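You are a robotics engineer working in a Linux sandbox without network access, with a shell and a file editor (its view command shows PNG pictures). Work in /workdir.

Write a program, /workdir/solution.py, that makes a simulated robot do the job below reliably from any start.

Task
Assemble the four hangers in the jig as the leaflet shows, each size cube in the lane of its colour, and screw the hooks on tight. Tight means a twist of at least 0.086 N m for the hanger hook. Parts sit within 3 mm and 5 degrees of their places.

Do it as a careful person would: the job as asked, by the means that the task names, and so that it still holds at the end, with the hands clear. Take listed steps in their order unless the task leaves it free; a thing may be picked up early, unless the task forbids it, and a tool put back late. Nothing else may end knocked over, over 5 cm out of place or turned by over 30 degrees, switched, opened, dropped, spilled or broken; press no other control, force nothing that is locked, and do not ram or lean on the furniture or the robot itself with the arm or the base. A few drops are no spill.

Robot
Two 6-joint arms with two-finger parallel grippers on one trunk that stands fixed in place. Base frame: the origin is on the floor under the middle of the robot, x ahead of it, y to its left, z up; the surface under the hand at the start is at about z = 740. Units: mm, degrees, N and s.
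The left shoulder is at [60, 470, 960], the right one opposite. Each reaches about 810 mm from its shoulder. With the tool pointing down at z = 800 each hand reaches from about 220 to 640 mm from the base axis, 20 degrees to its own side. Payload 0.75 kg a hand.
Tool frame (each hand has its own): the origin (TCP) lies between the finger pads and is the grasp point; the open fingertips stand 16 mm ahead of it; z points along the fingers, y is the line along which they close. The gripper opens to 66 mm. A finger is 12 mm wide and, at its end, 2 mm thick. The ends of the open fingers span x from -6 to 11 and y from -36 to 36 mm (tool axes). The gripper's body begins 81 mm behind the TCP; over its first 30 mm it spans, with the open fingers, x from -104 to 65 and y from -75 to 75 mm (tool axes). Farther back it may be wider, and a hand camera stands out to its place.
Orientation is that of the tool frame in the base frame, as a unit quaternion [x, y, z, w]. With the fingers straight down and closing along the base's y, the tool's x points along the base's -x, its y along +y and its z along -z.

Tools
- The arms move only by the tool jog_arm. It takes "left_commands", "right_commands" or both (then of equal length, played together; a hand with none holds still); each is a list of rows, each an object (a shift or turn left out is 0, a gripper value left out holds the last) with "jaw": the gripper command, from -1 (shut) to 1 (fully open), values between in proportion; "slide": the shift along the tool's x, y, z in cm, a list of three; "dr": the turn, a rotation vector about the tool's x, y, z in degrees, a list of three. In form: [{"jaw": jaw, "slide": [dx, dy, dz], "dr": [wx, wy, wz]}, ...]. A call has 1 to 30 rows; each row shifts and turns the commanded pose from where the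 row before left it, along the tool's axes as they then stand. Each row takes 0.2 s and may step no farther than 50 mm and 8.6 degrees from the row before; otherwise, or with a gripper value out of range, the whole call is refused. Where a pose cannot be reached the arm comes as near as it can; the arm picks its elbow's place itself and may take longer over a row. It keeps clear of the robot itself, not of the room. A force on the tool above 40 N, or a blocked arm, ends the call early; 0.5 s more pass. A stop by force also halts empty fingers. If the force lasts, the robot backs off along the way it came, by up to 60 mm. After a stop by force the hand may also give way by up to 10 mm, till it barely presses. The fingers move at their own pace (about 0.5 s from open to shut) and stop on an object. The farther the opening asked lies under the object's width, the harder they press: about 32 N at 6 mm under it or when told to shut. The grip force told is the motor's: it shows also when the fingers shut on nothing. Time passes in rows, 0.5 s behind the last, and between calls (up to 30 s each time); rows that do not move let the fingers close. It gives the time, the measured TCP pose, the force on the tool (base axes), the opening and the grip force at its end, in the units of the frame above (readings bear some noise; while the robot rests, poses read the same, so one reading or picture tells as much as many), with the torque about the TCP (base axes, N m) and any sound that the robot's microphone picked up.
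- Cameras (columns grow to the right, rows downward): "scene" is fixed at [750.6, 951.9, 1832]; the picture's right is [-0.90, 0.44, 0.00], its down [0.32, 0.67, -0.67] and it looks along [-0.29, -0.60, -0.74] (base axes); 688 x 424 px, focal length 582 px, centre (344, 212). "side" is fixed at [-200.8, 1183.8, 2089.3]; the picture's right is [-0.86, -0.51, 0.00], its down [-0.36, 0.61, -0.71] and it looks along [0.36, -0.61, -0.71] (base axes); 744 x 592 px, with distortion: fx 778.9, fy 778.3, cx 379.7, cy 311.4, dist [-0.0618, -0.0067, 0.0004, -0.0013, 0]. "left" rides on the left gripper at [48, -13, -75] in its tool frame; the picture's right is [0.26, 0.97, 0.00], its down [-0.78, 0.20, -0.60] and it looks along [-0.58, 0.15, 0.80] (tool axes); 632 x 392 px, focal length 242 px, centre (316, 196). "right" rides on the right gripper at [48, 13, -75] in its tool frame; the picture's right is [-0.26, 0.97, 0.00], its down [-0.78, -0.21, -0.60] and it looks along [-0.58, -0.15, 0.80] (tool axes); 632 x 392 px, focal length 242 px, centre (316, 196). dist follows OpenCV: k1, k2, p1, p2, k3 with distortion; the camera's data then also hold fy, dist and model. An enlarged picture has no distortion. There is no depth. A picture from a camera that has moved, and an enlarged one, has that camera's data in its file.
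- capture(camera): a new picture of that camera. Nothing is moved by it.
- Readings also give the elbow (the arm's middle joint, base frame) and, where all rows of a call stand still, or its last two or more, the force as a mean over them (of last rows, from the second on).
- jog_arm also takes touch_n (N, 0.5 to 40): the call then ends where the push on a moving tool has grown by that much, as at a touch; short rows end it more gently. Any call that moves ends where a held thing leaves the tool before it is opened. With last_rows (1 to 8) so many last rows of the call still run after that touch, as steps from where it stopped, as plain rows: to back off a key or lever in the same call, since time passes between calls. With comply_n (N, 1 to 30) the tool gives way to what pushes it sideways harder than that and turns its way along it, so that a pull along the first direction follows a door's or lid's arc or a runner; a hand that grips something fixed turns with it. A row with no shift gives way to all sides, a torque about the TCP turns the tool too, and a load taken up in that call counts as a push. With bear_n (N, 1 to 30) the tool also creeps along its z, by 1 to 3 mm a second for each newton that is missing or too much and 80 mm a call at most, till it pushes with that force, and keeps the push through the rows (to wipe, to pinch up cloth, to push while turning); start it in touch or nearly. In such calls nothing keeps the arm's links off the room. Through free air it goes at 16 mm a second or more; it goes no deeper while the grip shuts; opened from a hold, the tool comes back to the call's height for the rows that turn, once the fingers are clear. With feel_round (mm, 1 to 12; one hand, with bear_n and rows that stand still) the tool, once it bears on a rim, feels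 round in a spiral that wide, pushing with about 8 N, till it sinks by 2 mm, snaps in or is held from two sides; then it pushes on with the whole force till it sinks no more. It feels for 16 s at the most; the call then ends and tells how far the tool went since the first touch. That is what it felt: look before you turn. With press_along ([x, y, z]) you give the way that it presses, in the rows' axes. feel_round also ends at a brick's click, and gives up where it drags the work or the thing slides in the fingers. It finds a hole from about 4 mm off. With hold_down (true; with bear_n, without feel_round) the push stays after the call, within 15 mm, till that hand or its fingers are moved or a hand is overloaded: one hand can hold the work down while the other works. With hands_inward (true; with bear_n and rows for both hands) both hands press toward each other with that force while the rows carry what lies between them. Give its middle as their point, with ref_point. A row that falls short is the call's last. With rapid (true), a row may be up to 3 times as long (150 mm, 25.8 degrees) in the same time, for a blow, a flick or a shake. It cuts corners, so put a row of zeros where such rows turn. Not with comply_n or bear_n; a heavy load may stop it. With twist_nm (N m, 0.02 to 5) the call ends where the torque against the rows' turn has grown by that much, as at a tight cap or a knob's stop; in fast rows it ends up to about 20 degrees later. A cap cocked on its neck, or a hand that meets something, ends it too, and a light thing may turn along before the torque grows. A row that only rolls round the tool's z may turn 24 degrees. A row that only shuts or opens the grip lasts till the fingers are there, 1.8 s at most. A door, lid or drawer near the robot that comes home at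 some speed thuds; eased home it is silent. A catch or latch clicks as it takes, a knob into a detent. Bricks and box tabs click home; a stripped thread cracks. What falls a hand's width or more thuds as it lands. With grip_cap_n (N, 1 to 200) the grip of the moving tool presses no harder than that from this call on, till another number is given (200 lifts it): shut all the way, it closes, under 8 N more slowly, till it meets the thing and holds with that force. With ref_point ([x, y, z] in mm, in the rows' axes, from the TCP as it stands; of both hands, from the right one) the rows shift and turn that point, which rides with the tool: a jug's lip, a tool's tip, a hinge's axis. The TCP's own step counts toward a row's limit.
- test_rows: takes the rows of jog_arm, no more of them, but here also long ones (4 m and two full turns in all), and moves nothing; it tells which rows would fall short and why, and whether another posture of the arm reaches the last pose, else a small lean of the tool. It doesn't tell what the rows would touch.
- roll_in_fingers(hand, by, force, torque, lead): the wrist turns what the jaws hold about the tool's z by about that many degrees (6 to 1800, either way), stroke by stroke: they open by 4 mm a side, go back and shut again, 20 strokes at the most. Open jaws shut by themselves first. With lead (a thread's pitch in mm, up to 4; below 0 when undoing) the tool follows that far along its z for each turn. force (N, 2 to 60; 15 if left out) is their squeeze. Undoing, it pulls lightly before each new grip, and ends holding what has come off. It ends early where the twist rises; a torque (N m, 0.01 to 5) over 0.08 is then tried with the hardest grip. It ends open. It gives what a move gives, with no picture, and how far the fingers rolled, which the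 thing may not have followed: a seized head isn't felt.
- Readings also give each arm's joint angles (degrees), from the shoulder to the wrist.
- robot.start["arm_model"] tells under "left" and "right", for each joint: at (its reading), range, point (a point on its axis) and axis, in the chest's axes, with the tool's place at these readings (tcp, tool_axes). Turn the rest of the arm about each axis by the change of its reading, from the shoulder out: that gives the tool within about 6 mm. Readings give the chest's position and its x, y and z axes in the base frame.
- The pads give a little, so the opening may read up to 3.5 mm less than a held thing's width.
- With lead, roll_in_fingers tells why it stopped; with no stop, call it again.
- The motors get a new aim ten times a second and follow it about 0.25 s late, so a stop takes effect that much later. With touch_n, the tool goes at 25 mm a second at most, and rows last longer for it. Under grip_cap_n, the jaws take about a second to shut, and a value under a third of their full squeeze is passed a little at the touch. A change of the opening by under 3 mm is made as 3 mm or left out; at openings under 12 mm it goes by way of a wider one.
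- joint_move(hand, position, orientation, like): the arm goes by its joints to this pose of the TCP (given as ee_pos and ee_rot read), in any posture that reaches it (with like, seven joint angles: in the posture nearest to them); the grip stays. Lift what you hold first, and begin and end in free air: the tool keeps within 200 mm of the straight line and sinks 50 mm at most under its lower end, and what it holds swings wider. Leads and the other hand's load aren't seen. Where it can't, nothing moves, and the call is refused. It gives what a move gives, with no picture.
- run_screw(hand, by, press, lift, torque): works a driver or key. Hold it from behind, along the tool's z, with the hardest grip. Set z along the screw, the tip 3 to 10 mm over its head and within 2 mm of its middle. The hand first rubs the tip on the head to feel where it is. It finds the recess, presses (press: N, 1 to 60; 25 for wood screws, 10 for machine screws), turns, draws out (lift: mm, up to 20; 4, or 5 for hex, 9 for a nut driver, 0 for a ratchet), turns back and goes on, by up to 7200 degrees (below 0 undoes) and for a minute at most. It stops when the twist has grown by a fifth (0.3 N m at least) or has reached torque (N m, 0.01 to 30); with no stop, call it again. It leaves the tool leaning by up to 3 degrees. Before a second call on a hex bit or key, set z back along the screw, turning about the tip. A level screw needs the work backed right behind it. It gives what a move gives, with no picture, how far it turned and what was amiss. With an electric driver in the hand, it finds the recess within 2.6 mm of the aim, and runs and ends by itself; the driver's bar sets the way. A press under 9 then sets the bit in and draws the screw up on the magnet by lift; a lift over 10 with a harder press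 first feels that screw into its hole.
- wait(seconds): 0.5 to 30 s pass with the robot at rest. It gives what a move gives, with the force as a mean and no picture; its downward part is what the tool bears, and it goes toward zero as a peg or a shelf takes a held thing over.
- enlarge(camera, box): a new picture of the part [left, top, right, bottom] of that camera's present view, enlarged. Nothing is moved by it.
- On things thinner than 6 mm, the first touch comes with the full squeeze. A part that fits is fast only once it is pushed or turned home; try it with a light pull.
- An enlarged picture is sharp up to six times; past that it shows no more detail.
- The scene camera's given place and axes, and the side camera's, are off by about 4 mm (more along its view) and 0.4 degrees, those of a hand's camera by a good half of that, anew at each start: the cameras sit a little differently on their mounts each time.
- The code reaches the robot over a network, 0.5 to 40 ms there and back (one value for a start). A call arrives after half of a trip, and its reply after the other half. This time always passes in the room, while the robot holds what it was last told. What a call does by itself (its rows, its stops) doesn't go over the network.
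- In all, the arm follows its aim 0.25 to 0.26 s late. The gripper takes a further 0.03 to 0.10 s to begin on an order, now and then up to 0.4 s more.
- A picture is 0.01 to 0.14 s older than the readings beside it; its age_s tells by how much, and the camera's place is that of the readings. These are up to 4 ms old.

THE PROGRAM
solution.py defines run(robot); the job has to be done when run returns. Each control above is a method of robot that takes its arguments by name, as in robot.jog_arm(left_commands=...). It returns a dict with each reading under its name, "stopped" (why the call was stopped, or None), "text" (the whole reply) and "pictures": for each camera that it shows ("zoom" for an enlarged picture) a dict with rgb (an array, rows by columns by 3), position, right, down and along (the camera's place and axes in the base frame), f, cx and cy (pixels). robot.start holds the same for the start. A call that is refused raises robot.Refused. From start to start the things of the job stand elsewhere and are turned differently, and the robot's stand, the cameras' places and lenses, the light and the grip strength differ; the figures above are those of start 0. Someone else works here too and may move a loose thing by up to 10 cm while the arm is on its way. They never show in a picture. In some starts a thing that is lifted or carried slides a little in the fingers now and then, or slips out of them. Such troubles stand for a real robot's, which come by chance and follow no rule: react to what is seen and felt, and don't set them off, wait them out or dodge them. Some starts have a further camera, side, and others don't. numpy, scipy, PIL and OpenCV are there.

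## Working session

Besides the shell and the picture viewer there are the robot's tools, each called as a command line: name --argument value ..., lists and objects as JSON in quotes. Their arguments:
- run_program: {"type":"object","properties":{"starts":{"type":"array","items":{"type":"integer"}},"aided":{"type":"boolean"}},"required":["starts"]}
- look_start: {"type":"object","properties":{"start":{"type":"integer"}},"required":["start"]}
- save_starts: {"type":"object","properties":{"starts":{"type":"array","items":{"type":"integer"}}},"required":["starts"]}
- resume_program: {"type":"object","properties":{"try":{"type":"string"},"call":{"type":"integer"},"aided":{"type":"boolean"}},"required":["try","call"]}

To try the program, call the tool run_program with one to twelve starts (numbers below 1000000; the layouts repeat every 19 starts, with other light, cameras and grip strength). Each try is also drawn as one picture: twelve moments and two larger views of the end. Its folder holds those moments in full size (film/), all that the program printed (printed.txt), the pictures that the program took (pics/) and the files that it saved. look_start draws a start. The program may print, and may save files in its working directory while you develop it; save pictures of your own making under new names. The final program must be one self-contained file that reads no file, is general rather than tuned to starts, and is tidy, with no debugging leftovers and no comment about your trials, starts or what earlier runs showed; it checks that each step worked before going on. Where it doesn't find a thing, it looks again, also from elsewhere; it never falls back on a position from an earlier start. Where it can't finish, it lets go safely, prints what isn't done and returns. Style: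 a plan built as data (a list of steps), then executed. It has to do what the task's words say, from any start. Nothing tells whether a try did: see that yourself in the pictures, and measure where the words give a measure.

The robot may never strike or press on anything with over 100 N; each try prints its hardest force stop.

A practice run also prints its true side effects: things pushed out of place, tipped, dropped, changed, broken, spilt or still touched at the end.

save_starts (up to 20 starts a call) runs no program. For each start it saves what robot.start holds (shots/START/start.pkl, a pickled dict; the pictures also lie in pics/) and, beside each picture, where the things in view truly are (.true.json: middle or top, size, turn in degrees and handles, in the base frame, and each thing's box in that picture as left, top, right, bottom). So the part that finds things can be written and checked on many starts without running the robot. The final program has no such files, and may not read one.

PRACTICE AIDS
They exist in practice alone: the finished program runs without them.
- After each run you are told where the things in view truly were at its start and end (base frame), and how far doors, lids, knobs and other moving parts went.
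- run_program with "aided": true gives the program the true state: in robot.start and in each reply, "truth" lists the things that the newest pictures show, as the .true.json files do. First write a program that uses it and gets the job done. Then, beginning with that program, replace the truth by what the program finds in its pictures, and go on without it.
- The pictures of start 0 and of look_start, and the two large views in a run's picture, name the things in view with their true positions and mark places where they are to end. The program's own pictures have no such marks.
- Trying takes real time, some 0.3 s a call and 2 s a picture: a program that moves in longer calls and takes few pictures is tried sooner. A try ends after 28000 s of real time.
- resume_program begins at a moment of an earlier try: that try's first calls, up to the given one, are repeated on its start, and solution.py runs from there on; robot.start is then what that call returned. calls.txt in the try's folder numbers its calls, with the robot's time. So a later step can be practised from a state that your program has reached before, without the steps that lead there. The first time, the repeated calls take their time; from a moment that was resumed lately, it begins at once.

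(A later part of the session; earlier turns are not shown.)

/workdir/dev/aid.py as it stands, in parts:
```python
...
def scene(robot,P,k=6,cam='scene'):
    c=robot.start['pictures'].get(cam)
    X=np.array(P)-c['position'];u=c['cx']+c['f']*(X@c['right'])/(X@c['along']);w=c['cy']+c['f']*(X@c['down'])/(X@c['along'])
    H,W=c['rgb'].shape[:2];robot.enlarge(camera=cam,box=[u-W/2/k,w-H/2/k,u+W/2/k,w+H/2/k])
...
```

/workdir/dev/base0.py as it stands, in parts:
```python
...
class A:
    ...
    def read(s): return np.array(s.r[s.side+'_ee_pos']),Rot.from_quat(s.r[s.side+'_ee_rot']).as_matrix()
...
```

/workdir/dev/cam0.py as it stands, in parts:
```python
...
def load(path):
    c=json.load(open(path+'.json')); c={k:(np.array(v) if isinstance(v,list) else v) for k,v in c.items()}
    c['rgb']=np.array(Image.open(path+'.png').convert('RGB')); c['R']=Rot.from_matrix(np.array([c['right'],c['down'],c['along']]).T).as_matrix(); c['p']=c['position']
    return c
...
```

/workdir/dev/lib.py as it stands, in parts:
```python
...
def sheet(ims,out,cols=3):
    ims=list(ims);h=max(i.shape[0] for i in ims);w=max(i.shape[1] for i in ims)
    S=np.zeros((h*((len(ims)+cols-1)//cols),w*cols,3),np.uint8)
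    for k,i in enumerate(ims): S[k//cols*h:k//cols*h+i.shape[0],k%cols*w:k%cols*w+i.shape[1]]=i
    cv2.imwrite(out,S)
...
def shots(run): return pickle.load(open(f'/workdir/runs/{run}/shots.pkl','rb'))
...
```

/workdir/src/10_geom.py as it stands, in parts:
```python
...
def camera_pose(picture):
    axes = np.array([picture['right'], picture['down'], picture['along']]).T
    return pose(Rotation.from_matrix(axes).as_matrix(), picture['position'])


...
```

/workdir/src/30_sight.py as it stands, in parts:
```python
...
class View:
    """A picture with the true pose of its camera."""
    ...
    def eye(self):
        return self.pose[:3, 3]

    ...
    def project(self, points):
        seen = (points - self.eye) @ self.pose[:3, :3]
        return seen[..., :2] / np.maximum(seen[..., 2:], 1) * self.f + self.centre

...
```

run_program --starts '[13,10]' --aided true

```text
start 13: the program ran to its end; ended at 255 s after 200 calls; force stops 0; side effects: hg bar1 is still touched; picture: runs/019_start13/film.png
truly, at the start (base frame, mm): hanger jig middle [515.0, -70.0, 771.0], turned -90.0 degrees; hanger bar middle [485.0, 233.0, 799.0], turned -90.0 degrees; hanger yoke middle [485.0, -373.0, 781.0], turned -90.0 degrees; red size cube middle [391.0, 325.0, 760.0], turned -179.0 degrees; hanger bar middle [540.0, 233.0, 799.0], turned -90.0 degrees; hanger yoke middle [540.0, -373.0, 781.0], turned -90.0 degrees; yellow size cube middle [374.0, 188.0, 760.0], turned 113.0 degrees; hanger bar middle [595.0, 233.0, 799.0], turned -90.0 degrees; hanger yoke middle [595.0, -373.0, 781.0], turned -90.0 degrees; green size cube middle [361.0, 338.0, 760.0], turned 83.0 degrees; hanger bar middle [650.0, 233.0, 799.0], turned -90.0 degrees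; hanger yoke middle [650.0, -373.0, 781.0], turned -90.0 degrees; blue size cube middle [409.0, 427.0, 748.0], turned -164.0 degrees; hanger hook middle [405.0, -275.0, 789.0], turned 0.0 degrees; hanger hook middle [405.0, -343.0, 789.0], turned 0.0 degrees; hanger hook middle [405.0, -411.0, 789.0], turned 0.0 degrees
truly, at the end (base frame, mm): hanger jig middle [503.0, -74.0, 771.0], turned -95.0 degrees; hanger bar middle [485.0, 233.0, 799.0], turned -90.0 degrees; hanger yoke middle [485.0, -373.0, 781.0], turned -90.0 degrees; red size cube middle [391.0, 325.0, 760.0], turned -179.0 degrees; hanger bar middle [393.0, -63.0, 839.0], turned -90.0 degrees; hanger yoke middle [540.0, -373.0, 781.0], turned -90.0 degrees; yellow size cube middle [374.0, 188.0, 760.0], turned 113.0 degrees; hanger bar middle [595.0, 233.0, 799.0], turned -90.0 degrees; hanger yoke middle [595.0, -373.0, 781.0], turned -90.0 degrees; green size cube middle [361.0, 338.0, 760.0], turned 83.0 degrees; hanger bar middle [650.0, 233.0, 799.0], turned -90.0 degrees; hanger yoke middle [650.0, -373.0, 781.0], turned -90.0 degrees; blue size cube middle [409.0, 427.0, 748.0], turned -164.0 degrees; hanger hook middle [405.0, -275.0, 789.0], turned 0.0 degrees; hanger hook middle [405.0, -343.0, 789.0], turned 0.0 degrees; hanger hook middle [405.0, -411.0, 789.0], turned 0.0 degrees
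[calibrate call 39 t 88 cpu 7]
   88   39 W [1.63 1.95 0.  ] 0.0447675990418913
   88   39 left [-0.48 -0.06  0.01  0.57  0.11 -7.59] [-0.02  1.63  0.51 -0.93  2.81  7.06]
   88   39 right [-1.4  -0.04 -0.63  4.21  0.62 -0.87] [ 0.02 -1.63 -2.13  0.36 -1.6   2.27]
[survey call 59 t 117 cpu 8]
  117   59 jig costs [2.65 1.96  inf 2.18  inf 2.42  inf 2.63  inf]
  126   64    jig grip 29.8
  131   65    jig drag [ 6.   1.9 -3.5] [ 0.19 -0.23  0.39] (np.float64(6.658460437897977), np.float64(0.04220666507231843))
  138   70    jig: guess [506.07 -71.21 766.2 ] -5.654724589971077 seen [504.37 -71.05 766.47] -4.460660189468046 true [503.69 -70.65 771.  ] -95.0
[jig call 70 t 138 cpu 9]
  138   70 bar blue: left from [541.45 235.38 752.  ] to [399.69 -62.71 766.22] tilt 60 60 cost 4.09
  153   74    confirm [0. 0. 0.] -90.0 0
  160   82    hold [-0.4 -0.6  0.5] -87.0 1 3.4
  164   84    hold [-1.5  0.3 -0.6] -91.0 1 3.4
  168   90    peck 0 0.9 [ 1.01 -0.55]
  174   98    peck 1 1.0 [ 2.46 -0.78]
  177  101    peck 2 1.0 [ 0.94 -0.64]
  183  109    peck 3 0.7 [ 0.23 -0.32]
  186  113    peck 4 0.9 [ 0.12 -1.02]
  190  118    peck 5 1.2 [ 0.17 -2.72]
  194  122    peck 6 1.0 [ 1.76 -2.26]
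  197  126    peck 7 0.8 [ 2.45 -1.1 ]
  202  133    peck 8 0.9 [-1.29 -1.78]
  206  138    peck 9 1.1 [2.4  0.82]
  213  146    peck 10 0.8 [ 2.36 -4.78]
  218  153    peck 11 0.8 [-0.12  0.06]
  222  158    peck 12 0.8 [ 3.45 -2.73]
  226  162    peck 13 -1.5 [-1.25 -1.11]
  229  167    peck 14 0.8 [2.68 0.54]
  236  175    peck 15 -0.9 [-0.  -2.1]
  242  182    peck 16 -1.9 [-0.21  2.54]
  248  190    peck 17 1.0 [ 2.85 -2.76]
  254  198    peck 18 -1.5 [-1.9   1.27]
  255  199 TROUBLE bar_blue the bar does not go on

start 10: the program ran to its end; ended at 200 s after 132 calls; force stops 0; side effects: hg bar0 is still touched; hg bar0 does not stay where it was left; picture: runs/019_start10/film.png
truly, at the start (base frame, mm): hanger jig middle [465.0, -20.0, 771.0], turned -90.0 degrees; hanger bar middle [435.0, 283.0, 799.0], turned -90.0 degrees; hanger yoke middle [435.0, -323.0, 781.0], turned -90.0 degrees; red size cube middle [686.0, 261.0, 748.0], turned 39.0 degrees; hanger bar middle [490.0, 283.0, 799.0], turned -90.0 degrees; hanger yoke middle [490.0, -323.0, 781.0], turned -90.0 degrees; yellow size cube middle [384.0, 248.0, 760.0], turned 169.0 degrees; hanger bar middle [545.0, 283.0, 799.0], turned -90.0 degrees; hanger yoke middle [545.0, -323.0, 781.0], turned -90.0 degrees; green size cube middle [347.0, 418.0, 760.0], turned 177.0 degrees; hanger bar middle [600.0, 283.0, 799.0], turned -90.0 degrees; hanger yoke middle [600.0, -323.0, 781.0], turned -90.0 degrees; blue size cube middle [658.0, 354.0, 748.0], turned 120.0 degrees; hanger hook middle [355.0, -225.0, 789.0], turned 0.0 degrees; hanger hook middle [355.0, -293.0, 789.0], turned 0.0 degrees; hanger hook middle [355.0, -361.0, 789.0], turned 0.0 degrees
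truly, at the end (base frame, mm): hanger jig middle [465.0, -20.0, 771.0], turned -90.0 degrees; hanger bar middle [432.0, -18.0, 823.0], turned -90.0 degrees; hanger yoke middle [435.0, -323.0, 781.0], turned -90.0 degrees; red size cube middle [686.0, 261.0, 748.0], turned 39.0 degrees; hanger bar middle [501.0, -21.0, 813.0], turned -90.0 degrees; hanger yoke middle [490.0, -323.0, 781.0], turned -90.0 degrees; yellow size cube middle [384.0, 248.0, 760.0], turned 169.0 degrees; hanger bar middle [570.0, -21.0, 813.0], turned -90.0 degrees; hanger yoke middle [545.0, -323.0, 781.0], turned -90.0 degrees; green size cube middle [347.0, 418.0, 760.0], turned 177.0 degrees; hanger bar middle [600.0, 283.0, 799.0], turned -90.0 degrees; hanger yoke middle [600.0, -323.0, 781.0], turned -90.0 degrees; blue size cube middle [658.0, 354.0, 748.0], turned 120.0 degrees; hanger hook middle [355.0, -225.0, 789.0], turned 0.0 degrees; hanger hook middle [355.0, -293.0, 789.0], turned 0.0 degrees; hanger hook middle [355.0, -361.0, 789.0], turned 0.0 degrees
[calibrate call 39 t 90 cpu 7]
   90   39 W [-4.67 -4.06  0.  ] 0.47733875941358034
   90   39 left [-0.08 -0.13  0.09  0.82  1.05 -1.4 ] [ 0.01  1.08 -0.44 -3.57 -0.48  1.53]
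   90   39 right [ 0.12  0.24  0.28 -0.73  0.93 -2.25] [-0.01 -1.08  1.43 -0.22 -1.25  5.82]
[survey call 59 t 118 cpu 7]
  118   59 jig costs [0.63 1.77  inf 2.05  inf 2.33  inf 2.55  inf]
[jig call 59 t 118 cpu 8]
  118   59 bar blue: left from [537.96 283.47 752.  ] to [565.48 -19.31 766.2 ] tilt 45 45 cost 1.92
  126   62    confirm [ 0. -0.  0.] -90.0 0
  131   68    hold [-1.7 -0.8  0.5] -90.0 1 3.8
  137   70    hold [ 2.1 -0.4  1.5] -90.0 0 3.8
  137   70 !!! SLIP {'name': 'hanger bar', 'centre': [570.0, -19.0, 845.0], 'size': [250.0, 14.0, 94.0], 'yaw': -90.0, 'tilt': 0, 'foot_top_z': [797.0, 892.0]}
  143   79    peck 0 -4.9 [-0.02  0.58]
  145   81    down 0.4 [-3.3  2.4  2.6]
  149   85    confirm [ 0.  -1.  -0.2] -90.0 0
[bar_blue call 85 t 149 cpu 9]
  149   85 bar green: left from [482.96 283.01 752.  ] to [495.48 -19.9  766.2 ] tilt 30 30 cost 1.68
  155   88    confirm [0. 0. 0.] -90.0 0
  161   95    hold [-2.4 -0.   0.9] -90.0 1 3.4
  161   95 !!! SLIP {'name': 'hanger bar', 'centre': [489.0, 284.0, 825.0], 'size': [250.0, 14.0, 94.0], 'yaw': -90.0, 'tilt': 1, 'foot_top_z': [776.0, 874.0]}
  166   97    hold [3.  0.4 1.1] -90.0 1 3.4
  166   97 !!! SLIP {'name': 'hanger bar', 'centre': [504.0, -18.0, 848.0], 'size': [250.0, 14.0, 94.0], 'yaw': -90.0, 'tilt': 1, 'foot_top_z': [799.0, 896.0]}
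  170  103    peck 0 -5.2 [-0.09 -0.18]
  173  105    down 0.0 [-0.5  1.9  4.1]
  176  109    confirm [ 0.  -1.  -0.2] -90.0 0
[bar_green call 109 t 176 cpu 10]
  176  109 bar yellow: left from [427.96 282.55 752.  ] to [425.48 -20.48 766.2 ] tilt 15 15 cost 1.55
  182  112    confirm [0. 0. 0.] -90.0 0
  187  118    hold [-1.8 -0.9  0.4] -90.0 1 3.8
  191  120    hold [ 1.5 -1.3  1.6] -90.0 0 3.8
  198  129    peck 0 -6.0 [-0.22  0.1 ]
  200  131    down 6.6 [-5.9  9.  13.1]
  200  131 TROUBLE bar_yellow the bar stops 7 mm short of its place
```

```bash
cd /workdir; cat > /tmp/a.py <<'E'
exec(open('/workdir/dev/lib.py').read())
S=shots('013_start7');A=shots('019_start13');B=shots('019_start10')
print([(i,s['tag']) for i,s in enumerate(A)]);print([(i,s['tag']) for i,s in enumerate(B)])
sheet([s['rgb'][...,::-1] for s in (S[21],S[22],S[29],A[9],A[10],A[11],B[8],B[10],B[12])],'/tmp/m.png',3)
E
python3 /tmp/a.py
```

```text
[(0, 'survey'), (1, 'survey'), (2, 'survey'), (3, 'survey'), (4, 'survey'), (5, 'survey'), (6, 'survey'), (7, 'survey'), (8, 'jig'), (9, 'confirm bar'), (10, 'hold bar'), (11, 'hold bar'), (12, 'seat bar')]
[(0, 'survey'), (1, 'survey'), (2, 'survey'), (3, 'survey'), (4, 'survey'), (5, 'survey'), (6, 'survey'), (7, 'survey'), (8, 'confirm bar'), (9, 'hold bar'), (10, 'hold bar'), (11, 'seat bar'), (12, 'confirm bar'), (13, 'confirm bar'), (14, 'hold bar'), (15, 'hold bar'), (16, 'seat bar'), (17, 'confirm bar'), (18, 'confirm bar'), (19, 'hold bar'), (20, 'hold bar'), (21, 'seat bar')]
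```

View /tmp/m.png

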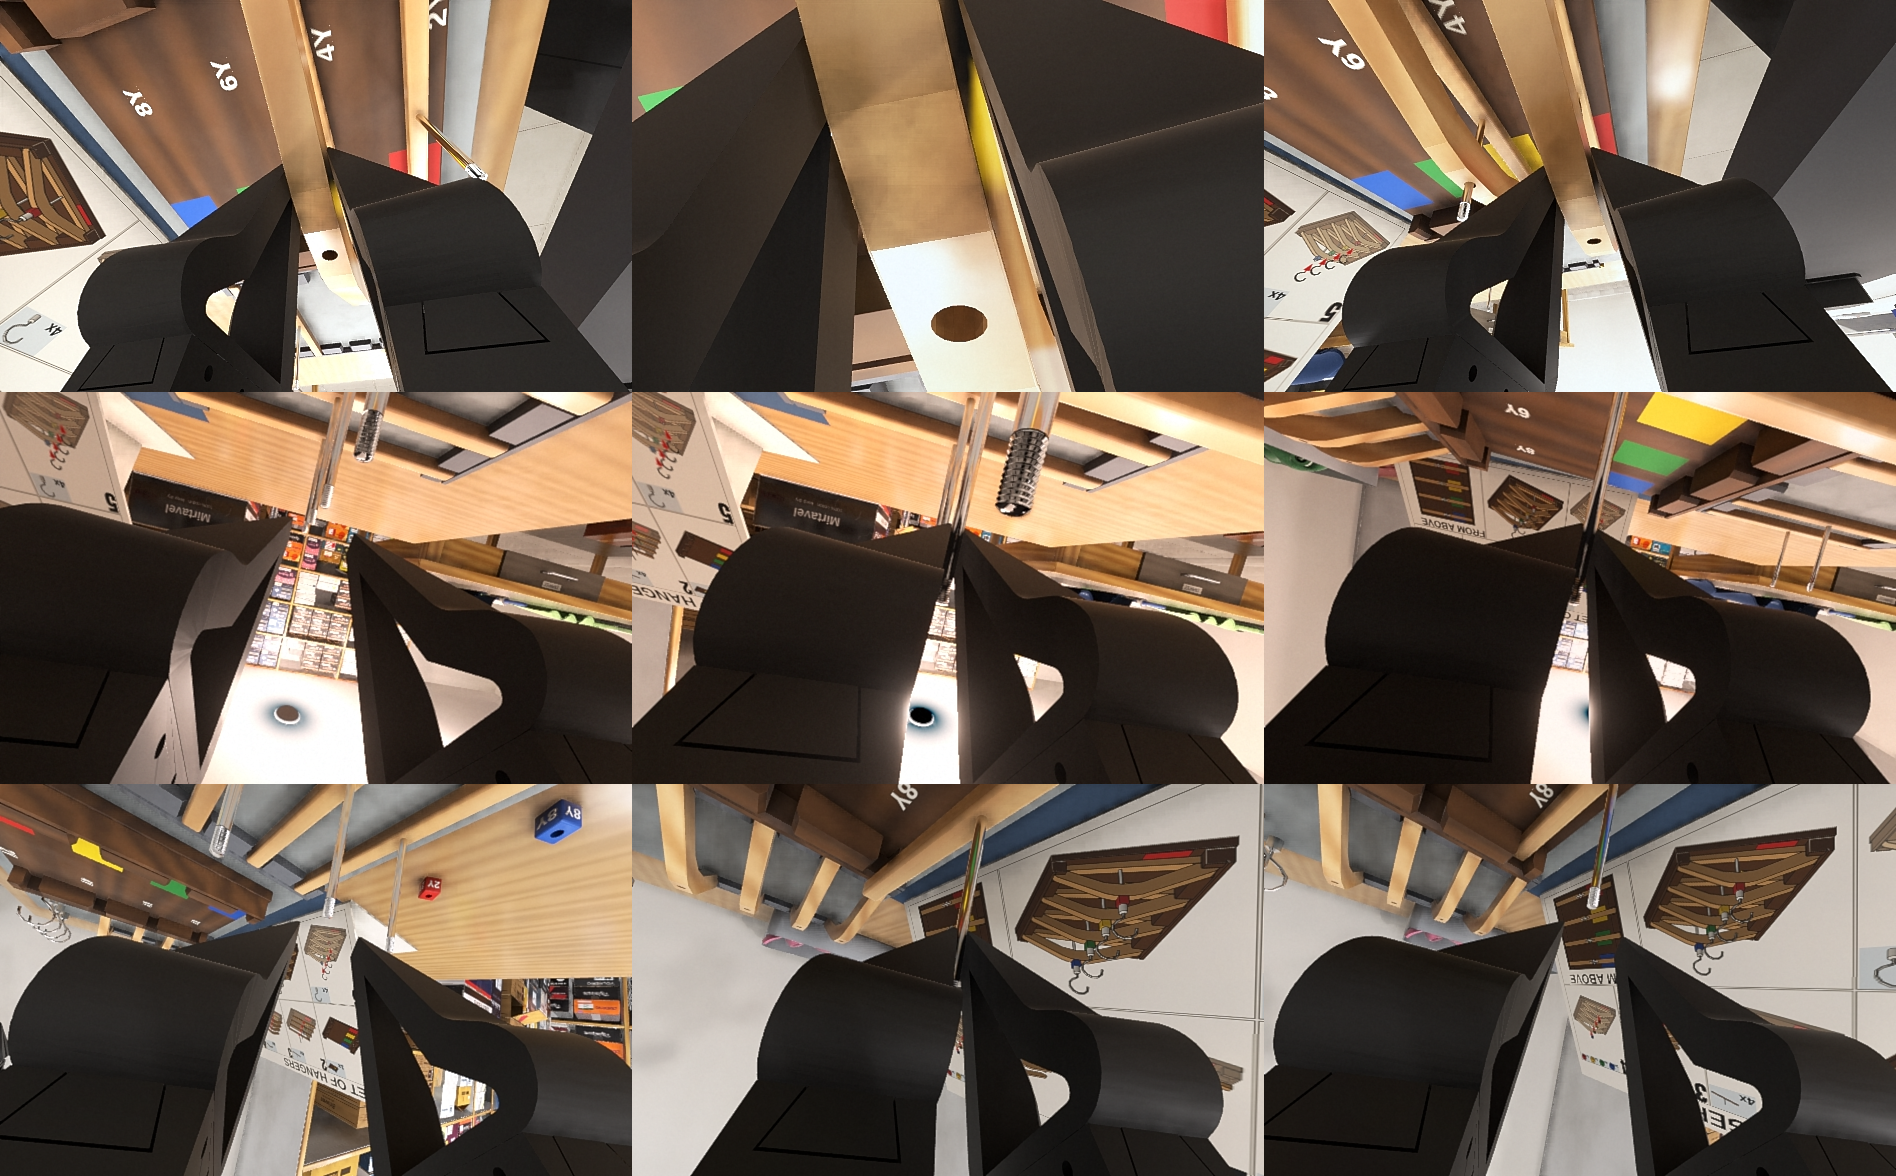

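```bash
cd /workdir; cat > /tmp/a.py <<'E'
exec(open('/workdir/dev/lib.py').read())
ims=[]
for k in range(19):
    s=pickle.load(open(f'shots/{k}/start.pkl','rb'));c=s['pictures']['scene'];print(k,np.array(c['position']).round(),c['f'],c['rgb'].shape[:2],'dist' in c,'side' in s['pictures'],end=' | ')
    v=View(c,camera_pose(c),np.eye(4));u=v.project(np.array([470,-20,760.])).astype(int)
    im=cv2.copyMakeBorder(c['rgb'],200,200,300,300,0)[u[1]+200-120:u[1]+200+150,u[0]+300-230:u[0]+300+150,::-1].copy();cv2.putText(im,str(k),(3,15),0,.6,(255,0,255),2);ims.append(im)
sheet(ims,'/tmp/m.png',5)
E
python3 /tmp/a.py
```

```text
0 [ 751.  952. 1832.] 582.5 (424, 688) False True | 1 [ 184.  666. 1699.] 480.4 (424, 688) False True | 2 [ 729.  692. 1522.] 479.8 (424, 688) False True | 3 [ 206.  878. 1457.] 528.3 (424, 688) False True | 4 [ 833.  454. 1695.] 522.8 (424, 688) False True | 5 [ 788.  608. 1439.] 473.0 (424, 688) False True | 6 [  29.  632. 1564.] 526.0 (424, 688) False True | 7 [1029.   57. 1572.] 574.4 (424, 688) False True | 8 [  11.  522. 1762.] 485.1 (424, 688) False True | 9 [-144.  442. 1528.] 533.8 (424, 688) False True | 10 [  57.  957. 1785.] 582.5 (424, 688) False True | 11 [ 856.  310. 1719.] 520.9 (424, 688) False True | 12 [1137.  119. 1446.] 543.2 (424, 688) False True | 13 [ 847.  683. 1463.] 523.0 (424, 688) False True | 14 [  -3.  882. 1155.] 564.1 (424, 688) False True | 15 [ 209.  890. 1128.] 562.6 (424, 688) False True | 16 [ 927.  451. 1527.] 515.7 (424, 688) False True | 17 [1126.   43. 1512.] 551.5 (424, 688) False True | 18 [ 771.  739. 1518.] 494.5 (424, 688) False True | 
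```

View /tmp/m.png

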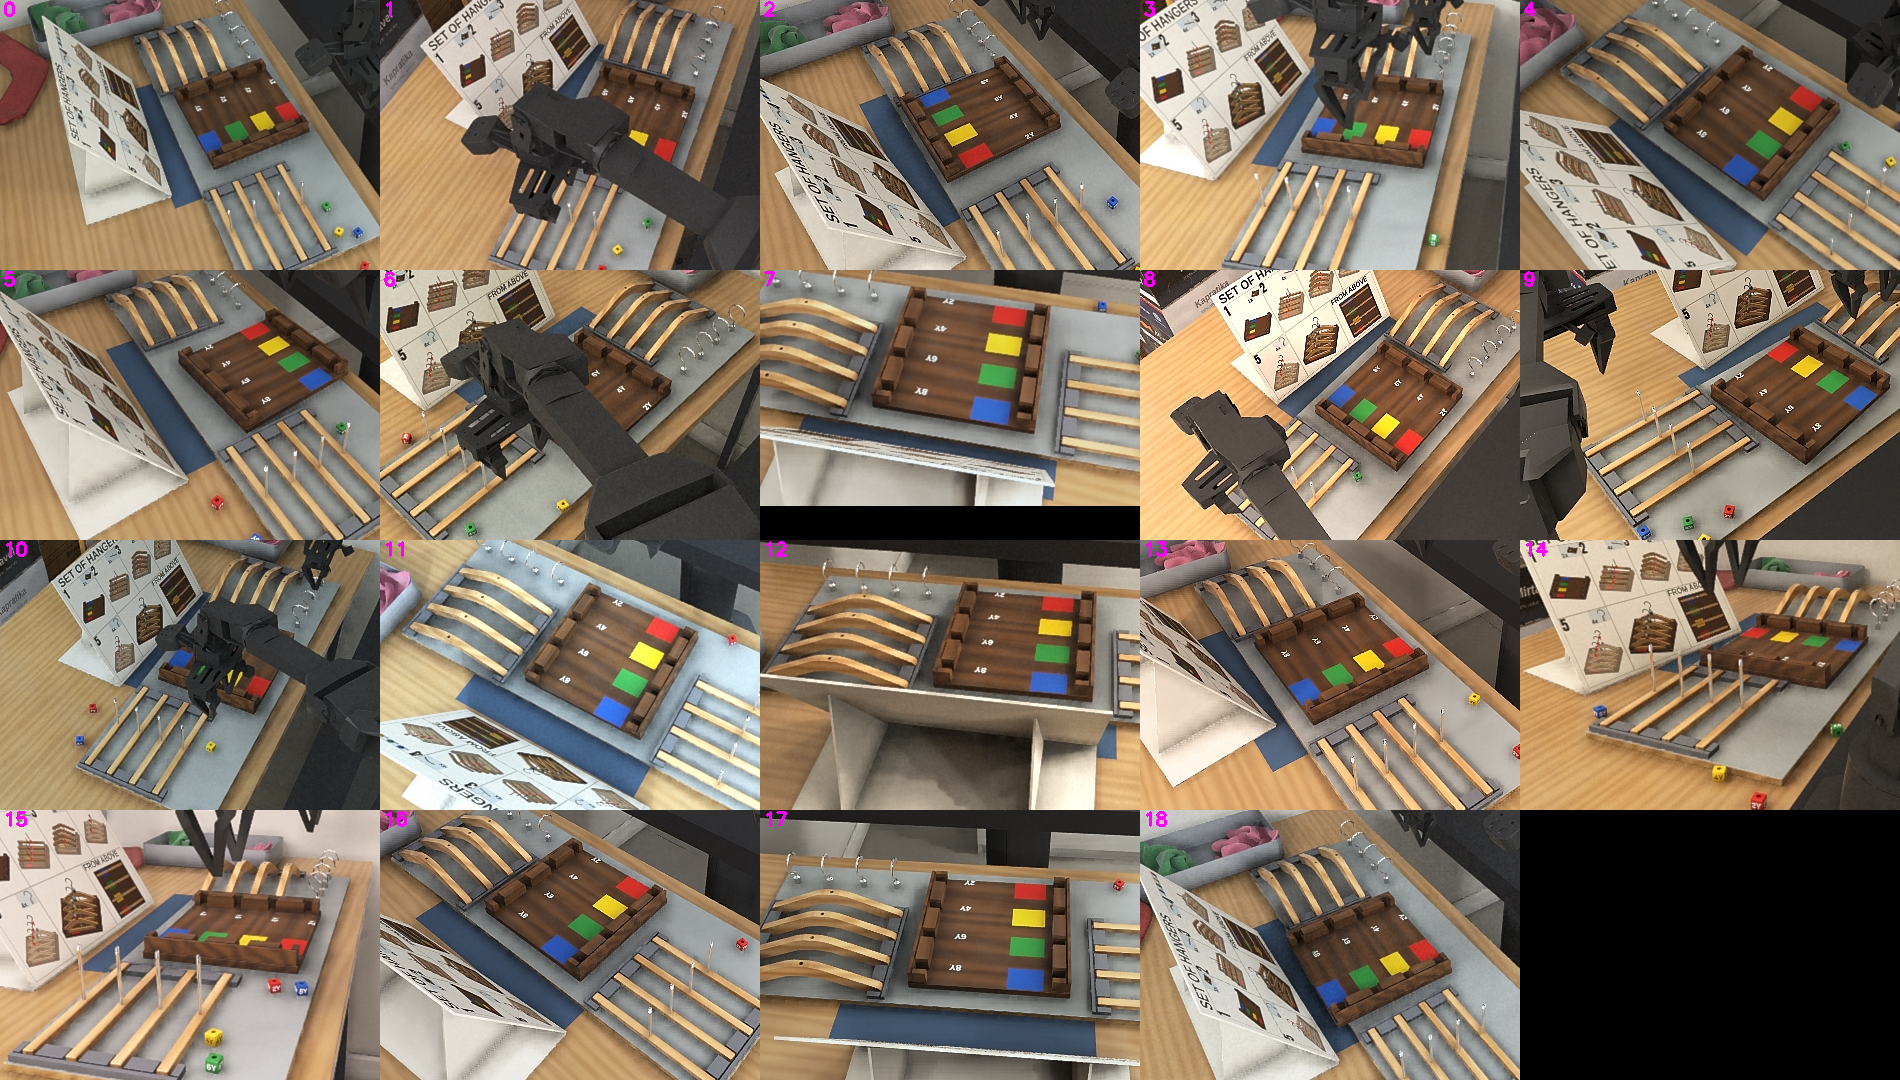

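```bash
cd /workdir; cat > /tmp/a.py <<'E'
exec(open('/workdir/dev/lib.py').read())
def ramp(v,a,b): return np.clip((v-a)/(b-a),0,1)
def wood(rgb):
    r,g,b=np.moveaxis(rgb,-1,0)
    return ramp((g-b)/(r+25),0.05,0.14)*ramp((g-b)/(np.maximum(r-b,0)+6),0.33,0.48)*ramp(r-g,-12,-2)
ims=[]
for k in (15,7,11,14,10,3,8,16):
    s=pickle.load(open(f'shots/{k}/start.pkl','rb'))
    for cam in('left','right'):
        rgb=s['pictures'][cam]['rgb'].astype(np.float32)[:200,80:552];m=wood(cv2.GaussianBlur(rgb,(0,0),.8))
        ims+=[rgb[...,::-1].astype(np.uint8),cv2.cvtColor((m*255).astype(np.uint8),cv2.COLOR_GRAY2BGR)]
sheet(ims,'/tmp/m.png',4)
E
python3 /tmp/a.py
```

```text
(no output)
```

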